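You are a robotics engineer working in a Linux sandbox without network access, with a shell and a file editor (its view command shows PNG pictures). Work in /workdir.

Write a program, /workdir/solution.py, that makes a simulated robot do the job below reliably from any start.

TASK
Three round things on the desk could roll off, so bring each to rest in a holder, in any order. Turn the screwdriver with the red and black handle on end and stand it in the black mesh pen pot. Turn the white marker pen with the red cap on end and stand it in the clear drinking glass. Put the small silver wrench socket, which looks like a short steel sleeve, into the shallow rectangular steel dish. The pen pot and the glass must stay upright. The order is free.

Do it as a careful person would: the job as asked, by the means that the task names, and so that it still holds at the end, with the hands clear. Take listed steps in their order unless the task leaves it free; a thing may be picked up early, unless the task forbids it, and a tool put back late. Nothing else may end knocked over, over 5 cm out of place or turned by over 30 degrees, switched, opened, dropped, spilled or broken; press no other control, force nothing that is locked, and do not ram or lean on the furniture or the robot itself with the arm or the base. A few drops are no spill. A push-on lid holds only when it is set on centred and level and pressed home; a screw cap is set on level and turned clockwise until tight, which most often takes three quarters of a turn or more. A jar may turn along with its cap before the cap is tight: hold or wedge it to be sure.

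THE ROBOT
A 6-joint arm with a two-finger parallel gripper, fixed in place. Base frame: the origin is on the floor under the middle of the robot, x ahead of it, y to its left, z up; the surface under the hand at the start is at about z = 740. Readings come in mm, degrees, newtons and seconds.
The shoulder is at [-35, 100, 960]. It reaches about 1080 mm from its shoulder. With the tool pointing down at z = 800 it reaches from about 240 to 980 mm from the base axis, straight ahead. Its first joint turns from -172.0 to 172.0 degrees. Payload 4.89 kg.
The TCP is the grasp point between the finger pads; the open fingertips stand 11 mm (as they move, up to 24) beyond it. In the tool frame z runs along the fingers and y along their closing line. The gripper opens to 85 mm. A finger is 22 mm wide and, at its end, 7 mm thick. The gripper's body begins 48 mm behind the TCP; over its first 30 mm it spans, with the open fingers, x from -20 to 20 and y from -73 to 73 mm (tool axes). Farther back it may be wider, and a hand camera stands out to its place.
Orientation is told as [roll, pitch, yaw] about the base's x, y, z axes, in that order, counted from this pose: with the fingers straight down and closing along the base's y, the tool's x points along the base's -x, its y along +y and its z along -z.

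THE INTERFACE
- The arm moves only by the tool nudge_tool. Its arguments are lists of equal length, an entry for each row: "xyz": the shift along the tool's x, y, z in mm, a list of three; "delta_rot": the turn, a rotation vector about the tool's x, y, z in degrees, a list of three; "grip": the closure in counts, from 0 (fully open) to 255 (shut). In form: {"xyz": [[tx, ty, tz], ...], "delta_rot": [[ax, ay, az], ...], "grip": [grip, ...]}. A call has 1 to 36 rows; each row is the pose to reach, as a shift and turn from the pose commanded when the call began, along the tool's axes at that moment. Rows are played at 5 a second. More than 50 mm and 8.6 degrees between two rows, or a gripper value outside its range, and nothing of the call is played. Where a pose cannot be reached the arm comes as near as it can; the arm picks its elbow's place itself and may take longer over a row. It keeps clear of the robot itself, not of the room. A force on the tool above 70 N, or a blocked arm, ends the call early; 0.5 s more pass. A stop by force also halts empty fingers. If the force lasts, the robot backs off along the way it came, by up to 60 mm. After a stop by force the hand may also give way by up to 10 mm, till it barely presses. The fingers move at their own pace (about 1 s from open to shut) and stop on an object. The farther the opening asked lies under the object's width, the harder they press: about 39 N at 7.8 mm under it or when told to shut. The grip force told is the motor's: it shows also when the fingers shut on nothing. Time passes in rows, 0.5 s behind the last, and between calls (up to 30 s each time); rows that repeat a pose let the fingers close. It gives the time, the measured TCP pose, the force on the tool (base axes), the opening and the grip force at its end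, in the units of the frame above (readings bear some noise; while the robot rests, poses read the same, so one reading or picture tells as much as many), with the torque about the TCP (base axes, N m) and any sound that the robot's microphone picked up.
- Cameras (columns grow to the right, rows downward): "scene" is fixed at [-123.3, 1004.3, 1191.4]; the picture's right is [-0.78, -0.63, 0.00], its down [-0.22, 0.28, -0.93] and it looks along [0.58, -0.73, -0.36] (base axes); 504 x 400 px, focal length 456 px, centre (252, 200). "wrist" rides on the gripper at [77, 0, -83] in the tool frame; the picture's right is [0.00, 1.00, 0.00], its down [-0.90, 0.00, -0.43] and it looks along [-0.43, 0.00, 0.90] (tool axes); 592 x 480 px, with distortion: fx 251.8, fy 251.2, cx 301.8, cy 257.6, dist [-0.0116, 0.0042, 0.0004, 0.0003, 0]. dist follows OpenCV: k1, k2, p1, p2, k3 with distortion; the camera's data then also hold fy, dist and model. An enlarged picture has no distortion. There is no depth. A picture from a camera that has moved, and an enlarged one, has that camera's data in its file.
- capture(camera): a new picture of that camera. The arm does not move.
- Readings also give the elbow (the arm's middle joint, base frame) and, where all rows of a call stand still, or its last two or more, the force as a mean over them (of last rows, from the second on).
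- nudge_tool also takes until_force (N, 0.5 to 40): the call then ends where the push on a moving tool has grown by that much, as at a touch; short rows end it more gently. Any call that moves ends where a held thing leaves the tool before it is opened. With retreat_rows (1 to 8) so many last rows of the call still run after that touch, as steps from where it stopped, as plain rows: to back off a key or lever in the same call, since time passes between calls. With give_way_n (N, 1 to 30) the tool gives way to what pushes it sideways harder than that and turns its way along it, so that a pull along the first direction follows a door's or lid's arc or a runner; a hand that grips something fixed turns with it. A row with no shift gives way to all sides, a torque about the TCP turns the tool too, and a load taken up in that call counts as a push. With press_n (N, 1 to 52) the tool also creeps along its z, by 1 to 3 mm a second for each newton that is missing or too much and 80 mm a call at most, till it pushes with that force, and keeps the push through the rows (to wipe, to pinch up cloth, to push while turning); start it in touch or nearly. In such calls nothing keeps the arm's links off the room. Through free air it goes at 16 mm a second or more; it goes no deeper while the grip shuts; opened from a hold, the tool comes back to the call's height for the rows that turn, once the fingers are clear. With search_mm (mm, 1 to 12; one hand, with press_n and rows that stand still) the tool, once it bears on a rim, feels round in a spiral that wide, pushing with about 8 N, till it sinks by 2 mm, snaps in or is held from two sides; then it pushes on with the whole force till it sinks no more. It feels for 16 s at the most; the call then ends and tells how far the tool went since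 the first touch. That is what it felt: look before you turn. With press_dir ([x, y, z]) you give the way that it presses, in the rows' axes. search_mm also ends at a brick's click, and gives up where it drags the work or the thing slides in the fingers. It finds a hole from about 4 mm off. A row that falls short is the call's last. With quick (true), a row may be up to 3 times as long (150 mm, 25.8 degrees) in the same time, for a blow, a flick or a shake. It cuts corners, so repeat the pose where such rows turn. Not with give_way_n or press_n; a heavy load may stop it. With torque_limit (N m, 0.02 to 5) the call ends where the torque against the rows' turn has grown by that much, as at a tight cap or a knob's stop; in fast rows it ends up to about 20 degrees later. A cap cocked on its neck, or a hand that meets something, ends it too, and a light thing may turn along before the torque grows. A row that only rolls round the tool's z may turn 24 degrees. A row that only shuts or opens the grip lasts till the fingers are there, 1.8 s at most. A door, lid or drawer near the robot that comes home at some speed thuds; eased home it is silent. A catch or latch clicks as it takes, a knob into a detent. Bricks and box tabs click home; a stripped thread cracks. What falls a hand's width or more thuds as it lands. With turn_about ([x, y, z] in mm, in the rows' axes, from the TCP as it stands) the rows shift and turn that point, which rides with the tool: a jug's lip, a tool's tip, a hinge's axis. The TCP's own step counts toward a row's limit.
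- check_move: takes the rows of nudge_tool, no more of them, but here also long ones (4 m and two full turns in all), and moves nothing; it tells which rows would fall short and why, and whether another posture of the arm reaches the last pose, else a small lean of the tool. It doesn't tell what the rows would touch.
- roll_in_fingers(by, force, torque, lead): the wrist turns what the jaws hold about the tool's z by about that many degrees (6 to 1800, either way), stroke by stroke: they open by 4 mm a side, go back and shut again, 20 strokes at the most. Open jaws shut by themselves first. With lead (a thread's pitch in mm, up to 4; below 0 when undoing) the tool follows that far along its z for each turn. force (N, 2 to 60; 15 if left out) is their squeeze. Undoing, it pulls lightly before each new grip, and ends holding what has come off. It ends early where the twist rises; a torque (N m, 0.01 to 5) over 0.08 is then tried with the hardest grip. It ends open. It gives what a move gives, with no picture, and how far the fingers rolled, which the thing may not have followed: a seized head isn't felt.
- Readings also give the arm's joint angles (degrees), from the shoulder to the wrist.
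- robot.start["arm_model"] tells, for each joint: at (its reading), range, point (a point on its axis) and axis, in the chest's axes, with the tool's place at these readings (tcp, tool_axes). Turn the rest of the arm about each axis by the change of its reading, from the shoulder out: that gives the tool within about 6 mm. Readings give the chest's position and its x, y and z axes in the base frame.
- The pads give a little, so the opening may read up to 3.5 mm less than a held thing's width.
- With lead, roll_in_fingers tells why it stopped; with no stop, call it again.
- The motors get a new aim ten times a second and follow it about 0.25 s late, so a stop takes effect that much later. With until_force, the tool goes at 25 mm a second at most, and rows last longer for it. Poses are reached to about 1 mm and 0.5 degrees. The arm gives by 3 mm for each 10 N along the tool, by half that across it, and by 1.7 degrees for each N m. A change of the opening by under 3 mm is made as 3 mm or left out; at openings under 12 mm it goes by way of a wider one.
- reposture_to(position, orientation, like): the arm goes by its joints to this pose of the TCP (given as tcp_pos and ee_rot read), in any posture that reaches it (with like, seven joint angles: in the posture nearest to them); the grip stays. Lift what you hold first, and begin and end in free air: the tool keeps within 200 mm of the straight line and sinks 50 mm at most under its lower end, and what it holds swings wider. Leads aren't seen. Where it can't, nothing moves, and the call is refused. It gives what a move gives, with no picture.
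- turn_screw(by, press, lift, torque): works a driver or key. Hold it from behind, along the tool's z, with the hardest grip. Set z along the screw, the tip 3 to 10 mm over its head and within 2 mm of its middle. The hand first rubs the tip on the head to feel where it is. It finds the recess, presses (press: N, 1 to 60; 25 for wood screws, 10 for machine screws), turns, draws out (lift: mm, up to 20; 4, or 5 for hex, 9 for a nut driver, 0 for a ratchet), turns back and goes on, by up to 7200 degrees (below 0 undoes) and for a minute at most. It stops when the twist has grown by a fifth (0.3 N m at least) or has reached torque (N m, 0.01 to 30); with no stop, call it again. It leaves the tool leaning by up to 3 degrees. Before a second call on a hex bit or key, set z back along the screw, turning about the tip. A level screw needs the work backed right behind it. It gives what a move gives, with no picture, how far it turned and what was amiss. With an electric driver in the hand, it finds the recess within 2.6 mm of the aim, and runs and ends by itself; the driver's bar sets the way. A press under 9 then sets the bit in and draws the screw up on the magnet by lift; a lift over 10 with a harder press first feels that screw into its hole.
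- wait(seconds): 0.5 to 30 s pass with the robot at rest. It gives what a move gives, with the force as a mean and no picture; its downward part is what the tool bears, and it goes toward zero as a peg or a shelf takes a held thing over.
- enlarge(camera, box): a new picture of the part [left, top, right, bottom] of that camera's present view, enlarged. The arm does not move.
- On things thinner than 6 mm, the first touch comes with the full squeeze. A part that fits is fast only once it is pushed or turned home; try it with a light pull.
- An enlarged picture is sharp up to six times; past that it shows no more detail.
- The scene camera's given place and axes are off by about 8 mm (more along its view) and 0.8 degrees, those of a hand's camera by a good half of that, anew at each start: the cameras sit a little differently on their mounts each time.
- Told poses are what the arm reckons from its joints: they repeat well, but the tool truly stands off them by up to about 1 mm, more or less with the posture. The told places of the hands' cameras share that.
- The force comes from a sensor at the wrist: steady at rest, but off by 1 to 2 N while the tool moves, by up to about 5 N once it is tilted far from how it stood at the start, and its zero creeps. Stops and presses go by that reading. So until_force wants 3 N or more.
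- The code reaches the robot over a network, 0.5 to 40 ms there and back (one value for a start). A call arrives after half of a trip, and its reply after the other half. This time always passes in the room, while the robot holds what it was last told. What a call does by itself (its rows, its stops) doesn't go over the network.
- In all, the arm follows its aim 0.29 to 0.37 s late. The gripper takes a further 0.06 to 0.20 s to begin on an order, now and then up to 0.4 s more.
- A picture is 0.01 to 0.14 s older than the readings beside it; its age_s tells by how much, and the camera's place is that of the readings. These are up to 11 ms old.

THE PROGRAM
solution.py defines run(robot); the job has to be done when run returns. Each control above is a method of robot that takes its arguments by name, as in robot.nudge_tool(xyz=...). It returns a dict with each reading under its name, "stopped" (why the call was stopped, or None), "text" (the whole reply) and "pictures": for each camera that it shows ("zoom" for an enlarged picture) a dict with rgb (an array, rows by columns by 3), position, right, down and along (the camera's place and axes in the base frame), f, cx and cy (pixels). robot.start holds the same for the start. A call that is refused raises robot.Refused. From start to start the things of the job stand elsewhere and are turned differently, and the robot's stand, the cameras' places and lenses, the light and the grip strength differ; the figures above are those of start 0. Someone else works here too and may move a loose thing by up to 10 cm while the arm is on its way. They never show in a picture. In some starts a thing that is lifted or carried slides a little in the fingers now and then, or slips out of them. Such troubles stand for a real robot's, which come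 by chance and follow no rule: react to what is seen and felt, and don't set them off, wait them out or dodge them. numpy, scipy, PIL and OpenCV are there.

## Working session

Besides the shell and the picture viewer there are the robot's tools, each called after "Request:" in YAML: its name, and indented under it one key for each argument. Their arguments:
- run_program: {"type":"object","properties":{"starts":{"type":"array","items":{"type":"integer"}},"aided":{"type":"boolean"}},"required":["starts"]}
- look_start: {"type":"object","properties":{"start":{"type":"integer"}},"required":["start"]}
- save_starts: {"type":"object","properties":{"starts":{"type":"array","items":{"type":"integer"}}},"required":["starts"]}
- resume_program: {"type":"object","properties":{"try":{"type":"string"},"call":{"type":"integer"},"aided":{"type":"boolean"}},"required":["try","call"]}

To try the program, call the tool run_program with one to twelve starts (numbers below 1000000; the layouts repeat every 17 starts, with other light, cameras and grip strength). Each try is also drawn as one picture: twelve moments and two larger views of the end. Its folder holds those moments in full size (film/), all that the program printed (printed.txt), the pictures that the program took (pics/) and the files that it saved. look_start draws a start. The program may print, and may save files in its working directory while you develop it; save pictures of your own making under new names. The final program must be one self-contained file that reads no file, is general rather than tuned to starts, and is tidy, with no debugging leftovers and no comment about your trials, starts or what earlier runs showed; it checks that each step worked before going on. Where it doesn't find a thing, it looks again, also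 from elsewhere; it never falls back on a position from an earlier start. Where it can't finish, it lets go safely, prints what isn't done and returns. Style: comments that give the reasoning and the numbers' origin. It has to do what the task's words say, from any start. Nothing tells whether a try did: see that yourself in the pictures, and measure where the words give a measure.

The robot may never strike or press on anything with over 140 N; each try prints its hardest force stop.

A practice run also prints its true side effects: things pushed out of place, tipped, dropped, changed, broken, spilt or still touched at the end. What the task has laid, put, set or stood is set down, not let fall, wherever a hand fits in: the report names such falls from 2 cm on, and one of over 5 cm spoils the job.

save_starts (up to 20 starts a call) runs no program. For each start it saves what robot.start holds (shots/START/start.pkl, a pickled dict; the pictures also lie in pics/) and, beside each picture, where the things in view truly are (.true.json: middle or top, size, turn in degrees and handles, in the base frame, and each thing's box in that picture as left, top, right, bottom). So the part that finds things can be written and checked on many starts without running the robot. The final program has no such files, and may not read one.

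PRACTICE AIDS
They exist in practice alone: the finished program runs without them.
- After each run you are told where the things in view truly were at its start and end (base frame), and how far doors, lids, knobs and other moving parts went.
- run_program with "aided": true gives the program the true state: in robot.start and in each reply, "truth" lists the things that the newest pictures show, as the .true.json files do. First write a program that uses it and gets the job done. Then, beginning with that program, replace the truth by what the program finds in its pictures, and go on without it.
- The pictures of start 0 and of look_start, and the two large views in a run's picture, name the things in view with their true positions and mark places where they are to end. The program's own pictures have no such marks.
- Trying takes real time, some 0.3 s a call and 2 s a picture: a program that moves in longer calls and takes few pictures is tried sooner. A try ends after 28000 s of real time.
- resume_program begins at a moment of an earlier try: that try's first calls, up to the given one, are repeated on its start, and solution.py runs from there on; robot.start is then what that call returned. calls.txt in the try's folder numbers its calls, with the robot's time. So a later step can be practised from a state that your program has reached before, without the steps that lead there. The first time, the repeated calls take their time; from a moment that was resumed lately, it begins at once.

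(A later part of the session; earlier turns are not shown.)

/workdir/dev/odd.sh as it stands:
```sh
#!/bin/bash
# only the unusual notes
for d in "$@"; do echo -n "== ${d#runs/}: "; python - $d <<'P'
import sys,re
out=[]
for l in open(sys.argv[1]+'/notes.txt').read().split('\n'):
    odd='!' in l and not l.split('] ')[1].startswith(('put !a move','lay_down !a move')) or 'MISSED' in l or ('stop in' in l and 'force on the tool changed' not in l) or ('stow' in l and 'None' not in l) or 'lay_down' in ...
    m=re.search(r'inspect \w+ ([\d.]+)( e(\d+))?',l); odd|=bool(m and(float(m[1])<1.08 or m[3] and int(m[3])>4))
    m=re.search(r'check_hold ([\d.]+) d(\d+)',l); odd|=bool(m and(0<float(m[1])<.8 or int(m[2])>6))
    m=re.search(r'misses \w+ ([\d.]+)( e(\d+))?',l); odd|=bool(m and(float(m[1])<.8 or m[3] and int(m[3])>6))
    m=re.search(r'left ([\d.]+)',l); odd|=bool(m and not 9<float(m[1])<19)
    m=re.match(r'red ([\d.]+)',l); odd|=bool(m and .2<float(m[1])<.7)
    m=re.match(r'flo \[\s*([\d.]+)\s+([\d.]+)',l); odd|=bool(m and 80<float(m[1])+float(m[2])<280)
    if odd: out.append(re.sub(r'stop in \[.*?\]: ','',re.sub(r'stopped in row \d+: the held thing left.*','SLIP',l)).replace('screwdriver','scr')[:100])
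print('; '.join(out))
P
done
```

Request:
run_program:
  starts: [34,35,36,37,38,39,41,58,60,63]
  aided: true

```text
start 34: the program ran to its end; ended at 281 s after 162 calls; force stops 0; side effects: none; picture: runs/017_start34/film.png
truly, at the start (base frame, mm): cross screwdriver middle [842.0, 315.0, 755.0], turned -23.0 degrees; pen pot middle [553.0, 386.0, 789.0], turned -15.0 degrees; marker pen middle [298.0, 610.0, 749.0], turned 143.0 degrees; tumbler middle [470.0, 472.0, 786.0], turned -144.0 degrees; socket middle [794.0, 193.0, 754.0], turned -18.0 degrees; steel parts dish middle [964.0, 168.0, 750.0], turned -150.0 degrees
truly, at the end (base frame, mm): cross screwdriver middle [557.0, 382.0, 845.0], turned -51.0 degrees; pen pot middle [553.0, 386.0, 789.0], turned -15.0 degrees; marker pen middle [477.0, 461.0, 811.0], turned 111.0 degrees; tumbler middle [470.0, 472.0, 786.0], turned -144.0 degrees; socket middle [964.0, 168.0, 757.0], turned -19.0 degrees; steel parts dish middle [964.0, 168.0, 750.0], turned -150.0 degrees; kitchen scale tare button middle [597.0, 646.0, 759.0], slid to -0.0 (shut 0.0, open 2.0); transmitter power switch middle [769.0, 564.0, 790.0], slid to 0.0 (shut 0.0, open 10.0); throttle stick middle [757.0, 612.0, 806.0], turned to -26.0 degrees (shut -26.0, open 26.0); radio transmitter middle [802.0, 589.0, 768.0], turned -45.0 degrees; elevator stick middle [834.0, 555.0, 810.0], turned to 0.0 degrees (shut 0.0, open 26.0); rudder gimbal middle [767.0, 622.0, 777.0], turned to 0.0 degrees (shut 0.0, open 26.0); aileron gimbal middle [834.0, 555.0, 777.0], turned to 0.0 degrees (shut 0.0, open 26.0); kitchen scale middle [619.0, 746.0, 749.0], turned -45.0 degrees
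truly, parts that move: aileron gimbal turns from 0 (shut) to 26 (open) degrees: 0 at the start, 0 to 0 on the way, 0 at the end; rudder gimbal turns from 0 (shut) to 26 (open) degrees: 0 at the start, 0 to 0 on the way, 0 at the end; checker step key slides from 0 (shut) to 2 (open) mm: -0 at the start, -0 to -0 on the way, -0 at the end; kitchen scale tare button slides from 0 (shut) to 2 (open) mm: -0 at the start, -0 to -0 on the way, -0 at the end; transmitter power switch slides from 0 (shut) to 10 (open) mm: 0 at the start, 0 to 0 on the way, 0 at the end; throttle stick turns from -26 (shut) to 26 (open) degrees: -26 at the start, -26 to -26 on the way, -26 at the end; elevator stick turns from 0 (shut) to 26 (open) degrees: 0 at the start, 0 to 0 on the way, 0 at the end; motor hold switch turns from -18 (shut) to 18 (open) degrees: 18 at the start, 18 to 18 on the way, 18 at the end

start 35: the program ran to its end; ended at 479 s after 235 calls; force stops 0; side effects: none; picture: runs/017_start35/film.png
truly, at the start (base frame, mm): cross screwdriver middle [902.0, 250.0, 755.0], turned -49.0 degrees; pen pot middle [569.0, 333.0, 789.0], turned 21.0 degrees; marker pen middle [419.0, 628.0, 749.0], turned 64.0 degrees; tumbler middle [482.0, 491.0, 786.0], turned 48.0 degrees; socket middle [651.0, 488.0, 754.0], turned -116.0 degrees; steel parts dish middle [857.0, 143.0, 750.0], turned -12.0 degrees
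truly, at the end (base frame, mm): cross screwdriver middle [576.0, 323.0, 845.0], turned -49.0 degrees; pen pot middle [569.0, 333.0, 789.0], turned 21.0 degrees; marker pen middle [465.0, 502.0, 817.0], turned 151.0 degrees; tumbler middle [482.0, 491.0, 786.0], turned 48.0 degrees; socket middle [651.0, 488.0, 754.0], turned -116.0 degrees; steel parts dish middle [857.0, 143.0, 750.0], turned -12.0 degrees; transmitter power switch middle [769.0, 564.0, 790.0], slid to 0.0 (shut 0.0, open 10.0); throttle stick middle [757.0, 612.0, 806.0], turned to -26.0 degrees (shut -26.0, open 26.0); elevator stick middle [834.0, 555.0, 810.0], turned to 0.0 degrees (shut 0.0, open 26.0); radio transmitter middle [802.0, 589.0, 768.0], turned -45.0 degrees; aileron gimbal middle [834.0, 555.0, 777.0], turned to 0.0 degrees (shut 0.0, open 26.0); checker step key middle [919.0, 371.0, 759.0], slid to -0.0 (shut 0.0, open 2.0)
truly, parts that move: checker step key slides from 0 (shut) to 2 (open) mm: -0 at the start, -0 to -0 on the way, -0 at the end; elevator stick turns from 0 (shut) to 26 (open) degrees: 0 at the start, 0 to 0 on the way, 0 at the end; throttle stick turns from -26 (shut) to 26 (open) degrees: -26 at the start, -26 to -26 on the way, -26 at the end; aileron gimbal turns from 0 (shut) to 26 (open) degrees: 0 at the start, 0 to 0 on the way, 0 at the end; motor hold switch turns from -18 (shut) to 18 (open) degrees: 18 at the start, 18 to 18 on the way, 18 at the end; rudder gimbal turns from 0 (shut) to 26 (open) degrees: 0 at the start, 0 to 0 on the way, 0 at the end; kitchen scale tare button slides from 0 (shut) to 2 (open) mm: -0 at the start, -0 to -0 on the way, -0 at the end; transmitter power switch slides from 0 (shut) to 10 (open) mm: 0 at the start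, 0 to 0 on the way, 0 at the end
Not done: the socket is not in the dish (the dish was not found).

start 36: the program ran to its end; ended at 312 s after 182 calls; force stops 0; side effects: none; picture: runs/017_start36/film.png
truly, at the start (base frame, mm): cross screwdriver middle [785.0, 247.0, 755.0], turned -69.0 degrees; pen pot middle [499.0, 472.0, 789.0], turned 99.0 degrees; marker pen middle [132.0, 764.0, 749.0], turned -136.0 degrees; tumbler middle [303.0, 566.0, 786.0], turned -38.0 degrees; socket middle [561.0, 406.0, 754.0], turned -10.0 degrees; steel parts dish middle [629.0, 339.0, 750.0], turned -119.0 degrees
truly, at the end (base frame, mm): cross screwdriver middle [494.0, 478.0, 845.0], turned 110.0 degrees; pen pot middle [499.0, 472.0, 789.0], turned 99.0 degrees; marker pen middle [284.0, 572.0, 816.0], turned 168.0 degrees; tumbler middle [303.0, 566.0, 786.0], turned -38.0 degrees; socket middle [629.0, 338.0, 757.0], turned -12.0 degrees; steel parts dish middle [629.0, 339.0, 750.0], turned -119.0 degrees; transmitter power switch middle [698.0, 564.0, 790.0], slid to 0.0 (shut 0.0, open 10.0); throttle stick middle [687.0, 612.0, 806.0], turned to -26.0 degrees (shut -26.0, open 26.0); kitchen scale tare button middle [526.0, 646.0, 759.0], slid to -0.0 (shut 0.0, open 2.0); elevator stick middle [763.0, 555.0, 810.0], turned to 0.0 degrees (shut 0.0, open 26.0); radio transmitter middle [731.0, 589.0, 768.0], turned -45.0 degrees; rudder gimbal middle [697.0, 622.0, 777.0], turned to 0.0 degrees (shut 0.0, open 26.0); aileron gimbal middle [763.0, 555.0, 777.0], turned to 0.0 degrees (shut 0.0, open 26.0); motor hold switch middle [809.0, 574.0, 804.0], turned to 18.0 degrees (shut -18.0, open 18.0); kitchen scale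 middle [548.0, 746.0, 749.0], turned -45.0 degrees; cell checker middle [841.0, 403.0, 749.0], turned -45.0 degrees
truly, parts that move: checker step key slides from 0 (shut) to 2 (open) mm: -0 at the start, -0 to -0 on the way, -0 at the end; elevator stick turns from 0 (shut) to 26 (open) degrees: 0 at the start, 0 to 0 on the way, 0 at the end; aileron gimbal turns from 0 (shut) to 26 (open) degrees: 0 at the start, 0 to 0 on the way, 0 at the end; throttle stick turns from -26 (shut) to 26 (open) degrees: -26 at the start, -26 to -26 on the way, -26 at the end; rudder gimbal turns from 0 (shut) to 26 (open) degrees: 0 at the start, 0 to 0 on the way, 0 at the end; steel box latch turns from 0 (shut) to 110 (open) degrees: -0 at the start, -0 to -0 on the way, -0 at the end; transmitter power switch slides from 0 (shut) to 10 (open) mm: 0 at the start, 0 to 0 on the way, 0 at the end; kitchen scale tare button slides from 0 (shut) to 2 (open) mm: -0 at the start, -0 to -0 on the way, -0 at the end

start 37: the program ran to its end; ended at 282 s after 160 calls; force stops 0; side effects: none; picture: runs/017_start37/film.png
truly, at the start (base frame, mm): cross screwdriver middle [557.0, 283.0, 755.0], turned -136.0 degrees; pen pot middle [514.0, 419.0, 789.0], turned -56.0 degrees; marker pen middle [252.0, 645.0, 749.0], turned 104.0 degrees; tumbler middle [394.0, 578.0, 786.0], turned -10.0 degrees; socket middle [387.0, 328.0, 754.0], turned 40.0 degrees; steel parts dish middle [761.0, 95.0, 750.0], turned 145.0 degrees
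truly, at the end (base frame, mm): cross screwdriver middle [511.0, 426.0, 845.0], turned 101.0 degrees; pen pot middle [514.0, 419.0, 789.0], turned -56.0 degrees; marker pen middle [406.0, 579.0, 812.0], turned 20.0 degrees; tumbler middle [394.0, 578.0, 786.0], turned -10.0 degrees; socket middle [762.0, 95.0, 757.0], turned 9.0 degrees; steel parts dish middle [761.0, 95.0, 750.0], turned 145.0 degrees; transmitter power switch middle [698.0, 493.0, 790.0], slid to 0.0 (shut 0.0, open 10.0); throttle stick middle [687.0, 541.0, 806.0], turned to -26.0 degrees (shut -26.0, open 26.0); kitchen scale tare button middle [526.0, 576.0, 759.0], slid to -0.0 (shut 0.0, open 2.0); elevator stick middle [763.0, 484.0, 810.0], turned to 0.0 degrees (shut 0.0, open 26.0); radio transmitter middle [731.0, 519.0, 768.0], turned -45.0 degrees; rudder gimbal middle [697.0, 551.0, 777.0], turned to 0.0 degrees (shut 0.0, open 26.0); aileron gimbal middle [763.0, 484.0, 777.0], turned to 0.0 degrees (shut 0.0, open 26.0); motor hold switch middle [809.0, 504.0, 804.0], turned to 18.0 degrees (shut -18.0, open 18.0); kitchen scale middle [548.0, 675.0, 749.0], turned -45.0 degrees; steel box latch middle [717.0, 689.0, 817.0], turned to -0.0 degrees (shut 0.0, open 110.0)
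truly, parts that move: elevator stick turns from 0 (shut) to 26 (open) degrees: 0 at the start, 0 to 0 on the way, 0 at the end; aileron gimbal turns from 0 (shut) to 26 (open) degrees: 0 at the start, 0 to 0 on the way, 0 at the end; throttle stick turns from -26 (shut) to 26 (open) degrees: -26 at the start, -26 to -26 on the way, -26 at the end; rudder gimbal turns from 0 (shut) to 26 (open) degrees: 0 at the start, 0 to 0 on the way, 0 at the end; kitchen scale tare button slides from 0 (shut) to 2 (open) mm: -0 at the start, -0 to -0 on the way, -0 at the end; transmitter power switch slides from 0 (shut) to 10 (open) mm: 0 at the start, 0 to 0 on the way, 0 at the end; checker step key slides from 0 (shut) to 2 (open) mm: -0 at the start, -0 to -0 on the way, -0 at the end; motor hold switch turns from -18 (shut) to 18 (open) degrees: 18 at the start, 18 to 18 on the way, 18 at the end

start 38: the program ran to its end; ended at 310 s after 179 calls; force stops 0; side effects: none; picture: runs/017_start38/film.png
truly, at the start (base frame, mm): cross screwdriver middle [877.0, 143.0, 755.0], turned 154.0 degrees; pen pot middle [409.0, 387.0, 789.0], turned -142.0 degrees; marker pen middle [309.0, 581.0, 749.0], turned 152.0 degrees; tumbler middle [511.0, 293.0, 786.0], turned 106.0 degrees; socket middle [635.0, 320.0, 754.0], turned -132.0 degrees; steel parts dish middle [749.0, 46.0, 750.0], turned 67.0 degrees
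truly, at the end (base frame, mm): cross screwdriver middle [405.0, 395.0, 845.0], turned 96.0 degrees; pen pot middle [409.0, 387.0, 789.0], turned -142.0 degrees; marker pen middle [509.0, 281.0, 812.0], turned 84.0 degrees; tumbler middle [511.0, 293.0, 786.0], turned 106.0 degrees; socket middle [748.0, 45.0, 757.0], turned -151.0 degrees; steel parts dish middle [749.0, 46.0, 750.0], turned 67.0 degrees; kitchen scale tare button middle [561.0, 540.0, 759.0], slid to -0.0 (shut 0.0, open 2.0); throttle stick middle [722.0, 505.0, 806.0], turned to -26.0 degrees (shut -26.0, open 26.0); transmitter power switch middle [733.0, 457.0, 790.0], slid to 0.0 (shut 0.0, open 10.0); kitchen scale middle [583.0, 640.0, 749.0], turned -45.0 degrees; rudder gimbal middle [732.0, 515.0, 777.0], turned to 0.0 degrees (shut 0.0, open 26.0); radio transmitter middle [766.0, 483.0, 768.0], turned -45.0 degrees
truly, parts that move: checker step key slides from 0 (shut) to 2 (open) mm: -0 at the start, -0 to -0 on the way, -0 at the end; elevator stick turns from 0 (shut) to 26 (open) degrees: 0 at the start, 0 to 0 on the way, 0 at the end; throttle stick turns from -26 (shut) to 26 (open) degrees: -26 at the start, -26 to -26 on the way, -26 at the end; aileron gimbal turns from 0 (shut) to 26 (open) degrees: 0 at the start, 0 to 0 on the way, 0 at the end; rudder gimbal turns from 0 (shut) to 26 (open) degrees: 0 at the start, 0 to 0 on the way, 0 at the end; kitchen scale tare button slides from 0 (shut) to 2 (open) mm: -0 at the start, -0 to -0 on the way, -0 at the end; transmitter power switch slides from 0 (shut) to 10 (open) mm: 0 at the start, 0 to 0 on the way, 0 at the end; motor hold switch turns from -18 (shut) to 18 (open) degrees: 18 at the start, 18 to 18 on the way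, 18 at the end

start 39: the program ran to its end; ended at 405 s after 236 calls; force stops 0; side effects: none; picture: runs/017_start39/film.png
truly, at the start (base frame, mm): cross screwdriver middle [619.0, 236.0, 755.0], turned -137.0 degrees; pen pot middle [582.0, 364.0, 789.0], turned 96.0 degrees; marker pen middle [277.0, 612.0, 749.0], turned 105.0 degrees; tumbler middle [385.0, 529.0, 786.0], turned -169.0 degrees; socket middle [513.0, 457.0, 754.0], turned -26.0 degrees; steel parts dish middle [695.0, 73.0, 750.0], turned 49.0 degrees; kitchen scale tare button middle [526.0, 576.0, 759.0], slid to -0.0 (shut 0.0, open 2.0)
truly, at the end (base frame, mm): cross screwdriver middle [579.0, 372.0, 845.0], turned 92.0 degrees; pen pot middle [582.0, 364.0, 789.0], turned 96.0 degrees; marker pen middle [404.0, 532.0, 817.0], turned 8.0 degrees; tumbler middle [385.0, 529.0, 786.0], turned -169.0 degrees; socket middle [693.0, 74.0, 752.0], turned -111.0 degrees; steel parts dish middle [695.0, 73.0, 750.0], turned 50.0 degrees; transmitter power switch middle [698.0, 493.0, 790.0], slid to 0.0 (shut 0.0, open 10.0); elevator stick middle [763.0, 484.0, 810.0], turned to 0.0 degrees (shut 0.0, open 26.0); throttle stick middle [687.0, 541.0, 806.0], turned to -26.0 degrees (shut -26.0, open 26.0); radio transmitter middle [731.0, 519.0, 768.0], turned -45.0 degrees; aileron gimbal middle [763.0, 484.0, 777.0], turned to 0.0 degrees (shut 0.0, open 26.0); rudder gimbal middle [697.0, 551.0, 777.0], turned to 0.0 degrees (shut 0.0, open 26.0); motor hold switch middle [809.0, 504.0, 804.0], turned to 18.0 degrees (shut -18.0, open 18.0); kitchen scale tare button middle [526.0, 576.0, 759.0], slid to -0.0 (shut 0.0, open 2.0); checker step key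 middle [849.0, 300.0, 759.0], slid to -0.0 (shut 0.0, open 2.0); cell checker middle [841.0, 332.0, 749.0], turned -45.0 degrees
truly, parts that move: kitchen scale tare button slides from 0 (shut) to 2 (open) mm: -0 at the start, -0 to -0 on the way, -0 at the end; checker step key slides from 0 (shut) to 2 (open) mm: -0 at the start, -0 to -0 on the way, -0 at the end; elevator stick turns from 0 (shut) to 26 (open) degrees: 0 at the start, 0 to 0 on the way, 0 at the end; transmitter power switch slides from 0 (shut) to 10 (open) mm: 0 at the start, 0 to 0 on the way, 0 at the end; aileron gimbal turns from 0 (shut) to 26 (open) degrees: 0 at the start, 0 to 0 on the way, 0 at the end; throttle stick turns from -26 (shut) to 26 (open) degrees: -26 at the start, -26 to -26 on the way, -26 at the end; motor hold switch turns from -18 (shut) to 18 (open) degrees: 18 at the start, 18 to 18 on the way, 18 at the end; rudder gimbal turns from 0 (shut) to 26 (open) degrees: 0 at the start, 0 to 0 on the way, 0 at the end

start 41: the program ran to its end; ended at 264 s after 155 calls; force stops 0; side effects: none; picture: runs/017_start41/film.png
truly, at the start (base frame, mm): cross screwdriver middle [886.0, 177.0, 755.0], turned 46.0 degrees; pen pot middle [619.0, 427.0, 789.0], turned 57.0 degrees; marker pen middle [399.0, 549.0, 749.0], turned 127.0 degrees; tumbler middle [528.0, 579.0, 786.0], turned 0.0 degrees; socket middle [575.0, 503.0, 754.0], turned 146.0 degrees; steel parts dish middle [762.0, 347.0, 750.0], turned 93.0 degrees
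truly, at the end (base frame, mm): cross screwdriver middle [634.0, 445.0, 844.0], turned 49.0 degrees; pen pot middle [619.0, 427.0, 789.0], turned 57.0 degrees; marker pen middle [539.0, 584.0, 812.0], turned 22.0 degrees; tumbler middle [528.0, 579.0, 786.0], turned 0.0 degrees; socket middle [765.0, 347.0, 757.0], turned 172.0 degrees; steel parts dish middle [762.0, 347.0, 750.0], turned 93.0 degrees; transmitter power switch middle [769.0, 564.0, 790.0], slid to 0.0 (shut 0.0, open 10.0); throttle stick middle [757.0, 612.0, 806.0], turned to -26.0 degrees (shut -26.0, open 26.0); kitchen scale tare button middle [597.0, 646.0, 759.0], slid to -0.0 (shut 0.0, open 2.0); elevator stick middle [834.0, 555.0, 810.0], turned to 0.0 degrees (shut 0.0, open 26.0); radio transmitter middle [802.0, 589.0, 768.0], turned -45.0 degrees; rudder gimbal middle [767.0, 622.0, 777.0], turned to 0.0 degrees (shut 0.0, open 26.0); aileron gimbal middle [834.0, 555.0, 777.0], turned to 0.0 degrees (shut 0.0, open 26.0); motor hold switch middle [880.0, 574.0, 804.0], turned to 18.0 degrees (shut -18.0, open 18.0); kitchen scale middle [619.0, 746.0, 749.0], turned -45.0 degrees; cell checker middle [912.0, 403.0, 749.0], turned -45.0 degrees
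truly, parts that move: elevator stick turns from 0 (shut) to 26 (open) degrees: 0 at the start, 0 to 0 on the way, 0 at the end; aileron gimbal turns from 0 (shut) to 26 (open) degrees: 0 at the start, 0 to 0 on the way, 0 at the end; rudder gimbal turns from 0 (shut) to 26 (open) degrees: 0 at the start, 0 to 0 on the way, 0 at the end; checker step key slides from 0 (shut) to 2 (open) mm: -0 at the start, -0 to -0 on the way, -0 at the end; kitchen scale tare button slides from 0 (shut) to 2 (open) mm: -0 at the start, -0 to -0 on the way, -0 at the end; transmitter power switch slides from 0 (shut) to 10 (open) mm: 0 at the start, 0 to 0 on the way, 0 at the end; throttle stick turns from -26 (shut) to 26 (open) degrees: -26 at the start, -26 to -26 on the way, -26 at the end; motor hold switch turns from -18 (shut) to 18 (open) degrees: 18 at the start, 18 to 18 on the way, 18 at the end

start 58: the program ran to its end; ended at 261 s after 151 calls; force stops 0; side effects: none; picture: runs/017_start58/film.png
truly, at the start (base frame, mm): cross screwdriver middle [886.0, 178.0, 755.0], turned 46.0 degrees; pen pot middle [619.0, 427.0, 789.0], turned 57.0 degrees; marker pen middle [399.0, 549.0, 749.0], turned 127.0 degrees; tumbler middle [528.0, 579.0, 786.0], turned 0.0 degrees; socket middle [575.0, 503.0, 754.0], turned 146.0 degrees; steel parts dish middle [761.0, 347.0, 750.0], turned 93.0 degrees
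truly, at the end (base frame, mm): cross screwdriver middle [616.0, 430.0, 845.0], turned -124.0 degrees; pen pot middle [619.0, 427.0, 789.0], turned 57.0 degrees; marker pen middle [546.0, 588.0, 817.0], turned 23.0 degrees; tumbler middle [528.0, 579.0, 786.0], turned 0.0 degrees; socket middle [783.0, 332.0, 751.0], turned -106.0 degrees; steel parts dish middle [762.0, 347.0, 750.0], turned 93.0 degrees; transmitter power switch middle [768.0, 564.0, 790.0], slid to 0.0 (shut 0.0, open 10.0); throttle stick middle [757.0, 612.0, 806.0], turned to -26.0 degrees (shut -26.0, open 26.0); kitchen scale tare button middle [597.0, 647.0, 759.0], slid to -0.0 (shut 0.0, open 2.0); elevator stick middle [833.0, 555.0, 810.0], turned to 0.0 degrees (shut 0.0, open 26.0); radio transmitter middle [801.0, 590.0, 768.0], turned -45.0 degrees; rudder gimbal middle [767.0, 622.0, 777.0], turned to 0.0 degrees (shut 0.0, open 26.0); aileron gimbal middle [833.0, 555.0, 777.0], turned to 0.0 degrees (shut 0.0, open 26.0); motor hold switch middle [880.0, 575.0, 804.0], turned to 18.0 degrees (shut -18.0, open 18.0); kitchen scale middle [618.0, 746.0, 749.0], turned -45.0 degrees; cell checker middle [912.0, 403.0, 749.0], turned -45.0 degrees
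truly, parts that move: elevator stick turns from 0 (shut) to 26 (open) degrees: 0 at the start, 0 to 0 on the way, 0 at the end; throttle stick turns from -26 (shut) to 26 (open) degrees: -26 at the start, -26 to -26 on the way, -26 at the end; aileron gimbal turns from 0 (shut) to 26 (open) degrees: 0 at the start, 0 to 0 on the way, 0 at the end; rudder gimbal turns from 0 (shut) to 26 (open) degrees: 0 at the start, 0 to 0 on the way, 0 at the end; checker step key slides from 0 (shut) to 2 (open) mm: -0 at the start, -0 to -0 on the way, -0 at the end; kitchen scale tare button slides from 0 (shut) to 2 (open) mm: -0 at the start, -0 to -0 on the way, -0 at the end; transmitter power switch slides from 0 (shut) to 10 (open) mm: 0 at the start, 0 to 0 on the way, 0 at the end; motor hold switch turns from -18 (shut) to 18 (open) degrees: 18 at the start, 18 to 18 on the way, 18 at the end

start 60: the program ran to its end; ended at 287 s after 163 calls; force stops 0; side effects: none; picture: runs/017_start60/film.png
truly, at the start (base frame, mm): cross screwdriver middle [817.0, 200.0, 755.0], turned -48.0 degrees; pen pot middle [556.0, 238.0, 789.0], turned 46.0 degrees; marker pen middle [263.0, 658.0, 749.0], turned -30.0 degrees; tumbler middle [582.0, 354.0, 786.0], turned -141.0 degrees; socket middle [460.0, 285.0, 754.0], turned 146.0 degrees; steel parts dish middle [808.0, 66.0, 750.0], turned 110.0 degrees
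truly, at the end (base frame, mm): cross screwdriver middle [548.0, 259.0, 845.0], turned 111.0 degrees; pen pot middle [556.0, 238.0, 789.0], turned 46.0 degrees; marker pen middle [593.0, 350.0, 812.0], turned -18.0 degrees; tumbler middle [582.0, 354.0, 786.0], turned -141.0 degrees; socket middle [810.0, 67.0, 757.0], turned 156.0 degrees; steel parts dish middle [808.0, 66.0, 750.0], turned 110.0 degrees; transmitter power switch middle [698.0, 493.0, 790.0], slid to 0.0 (shut 0.0, open 10.0); elevator stick middle [763.0, 484.0, 810.0], turned to 0.0 degrees (shut 0.0, open 26.0); throttle stick middle [687.0, 541.0, 806.0], turned to -26.0 degrees (shut -26.0, open 26.0); radio transmitter middle [731.0, 519.0, 768.0], turned -45.0 degrees; aileron gimbal middle [763.0, 484.0, 777.0], turned to 0.0 degrees (shut 0.0, open 26.0); kitchen scale tare button middle [526.0, 576.0, 759.0], slid to -0.0 (shut 0.0, open 2.0); checker step key middle [849.0, 300.0, 759.0], slid to -0.0 (shut 0.0, open 2.0); rudder gimbal middle [697.0, 551.0, 777.0], turned to 0.0 degrees (shut 0.0, open 26.0); cell checker middle [841.0, 332.0, 749.0], turned -45.0 degrees; motor hold switch middle [809.0, 504.0, 804.0], turned to 18.0 degrees (shut -18.0, open 18.0)
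truly, parts that move: elevator stick turns from 0 (shut) to 26 (open) degrees: 0 at the start, 0 to 0 on the way, 0 at the end; aileron gimbal turns from 0 (shut) to 26 (open) degrees: 0 at the start, 0 to 0 on the way, 0 at the end; throttle stick turns from -26 (shut) to 26 (open) degrees: -26 at the start, -26 to -26 on the way, -26 at the end; rudder gimbal turns from 0 (shut) to 26 (open) degrees: 0 at the start, 0 to 0 on the way, 0 at the end; transmitter power switch slides from 0 (shut) to 10 (open) mm: 0 at the start, 0 to 0 on the way, 0 at the end; checker step key slides from 0 (shut) to 2 (open) mm: -0 at the start, -0 to -0 on the way, -0 at the end; motor hold switch turns from -18 (shut) to 18 (open) degrees: 18 at the start, 18 to 18 on the way, 18 at the end; steel box latch turns from 0 (shut) to 110 (open) degrees: -0 at the start, -0 to -0 on the way, -0 at the end

start 63: the program ran to its end; ended at 308 s after 181 calls; force stops 0; side effects: none; picture: runs/017_start63/film.png
truly, at the start (base frame, mm): cross screwdriver middle [892.0, 135.0, 755.0], turned -133.0 degrees; pen pot middle [577.0, 383.0, 789.0], turned 168.0 degrees; marker pen middle [349.0, 469.0, 749.0], turned 140.0 degrees; tumbler middle [359.0, 704.0, 786.0], turned -10.0 degrees; socket middle [809.0, 264.0, 754.0], turned 42.0 degrees; steel parts dish middle [662.0, 206.0, 750.0], turned 146.0 degrees
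truly, at the end (base frame, mm): cross screwdriver middle [576.0, 390.0, 845.0], turned 112.0 degrees; pen pot middle [577.0, 383.0, 789.0], turned 168.0 degrees; marker pen middle [363.0, 714.0, 812.0], turned 82.0 degrees; tumbler middle [359.0, 704.0, 786.0], turned -10.0 degrees; socket middle [662.0, 205.0, 757.0], turned 31.0 degrees; steel parts dish middle [662.0, 206.0, 750.0], turned 147.0 degrees; transmitter power switch middle [733.0, 528.0, 790.0], slid to 0.0 (shut 0.0, open 10.0); throttle stick middle [722.0, 576.0, 806.0], turned to -26.0 degrees (shut -26.0, open 26.0); elevator stick middle [798.0, 520.0, 810.0], turned to 0.0 degrees (shut 0.0, open 26.0); radio transmitter middle [766.0, 554.0, 768.0], turned -45.0 degrees; kitchen scale tare button middle [561.0, 611.0, 759.0], slid to -0.0 (shut 0.0, open 2.0); aileron gimbal middle [798.0, 520.0, 777.0], turned to 0.0 degrees (shut 0.0, open 26.0); rudder gimbal middle [732.0, 586.0, 777.0], turned to 0.0 degrees (shut 0.0, open 26.0); motor hold switch middle [844.0, 539.0, 804.0], turned to 18.0 degrees (shut -18.0, open 18.0); checker step key middle [884.0, 335.0, 759.0], slid to -0.0 (shut 0.0, open 2.0); cell checker middle [877.0, 368.0, 749.0], turned -45.0 degrees
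truly, parts that move: elevator stick turns from 0 (shut) to 26 (open) degrees: 0 at the start, 0 to 0 on the way, 0 at the end; aileron gimbal turns from 0 (shut) to 26 (open) degrees: 0 at the start, 0 to 0 on the way, 0 at the end; throttle stick turns from -26 (shut) to 26 (open) degrees: -26 at the start, -26 to -26 on the way, -26 at the end; rudder gimbal turns from 0 (shut) to 26 (open) degrees: 0 at the start, 0 to 0 on the way, 0 at the end; kitchen scale tare button slides from 0 (shut) to 2 (open) mm: -0 at the start, -0 to -0 on the way, -0 at the end; transmitter power switch slides from 0 (shut) to 10 (open) mm: 0 at the start, 0 to 0 on the way, 0 at the end; checker step key slides from 0 (shut) to 2 (open) mm: -0 at the start, -0 to -0 on the way, -0 at the end; motor hold switch turns from -18 (shut) to 18 (open) degrees: 18 at the start, 18 to 18 on the way, 18 at the end
```

```bash
cd /workdir; dev/odd.sh runs/017_start*
```

```text
== 017_start34: 
== 017_start35: [26] inspect dish 0.99 e2; [52] inspect dish 0.99 e2; [78] inspect dish 0.98 e2; [78] stow the dish was not found; [171] inspect dish 0.91 e2; [197] inspect dish 0.98 e2; [223] inspect dish 0.99 e3; [223] stow the dish was not found
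== 017_start36: [120] SLIP
== 017_start37: 
== 017_start38: [34] take !the socket was not where it had been; [102] check_hold 0.91 d7; red 0.5899999737739563; red 0.5699999928474426
== 017_start39: [42] SLIP; flo [78.5  18.25]; [74] SLIP; flo [64.75 15.75]; [139] take !the glass was not where it had been; [199] check_hold 0.94 d7
== 017_start41: [45] SLIP
== 017_start58: [42] SLIP; [120] misses pot 0.93 e7; [123] put left 20.1
== 017_start60: [125] put !the pot was not where it had been
== 017_start63: [34] take !the socket was not where it had been; [102] check_hold !the marker slid in the fingers; [102] put !the marker slid in the fingers
```

```bash
cd /workdir && ls && wc -l src/*.py
```

```text
dev
pics
runs
shots
solution.py
src
start0
summ.py
   76 src/10_head.py
  133 src/20_arm.py
   37 src/30_hand.py
  139 src/40_view.py
  299 src/50_shapes.py
  117 src/60_desk.py
   64 src/65_hold.py
  194 src/70_plan.py
  312 src/80_job.py
 1371 total
```

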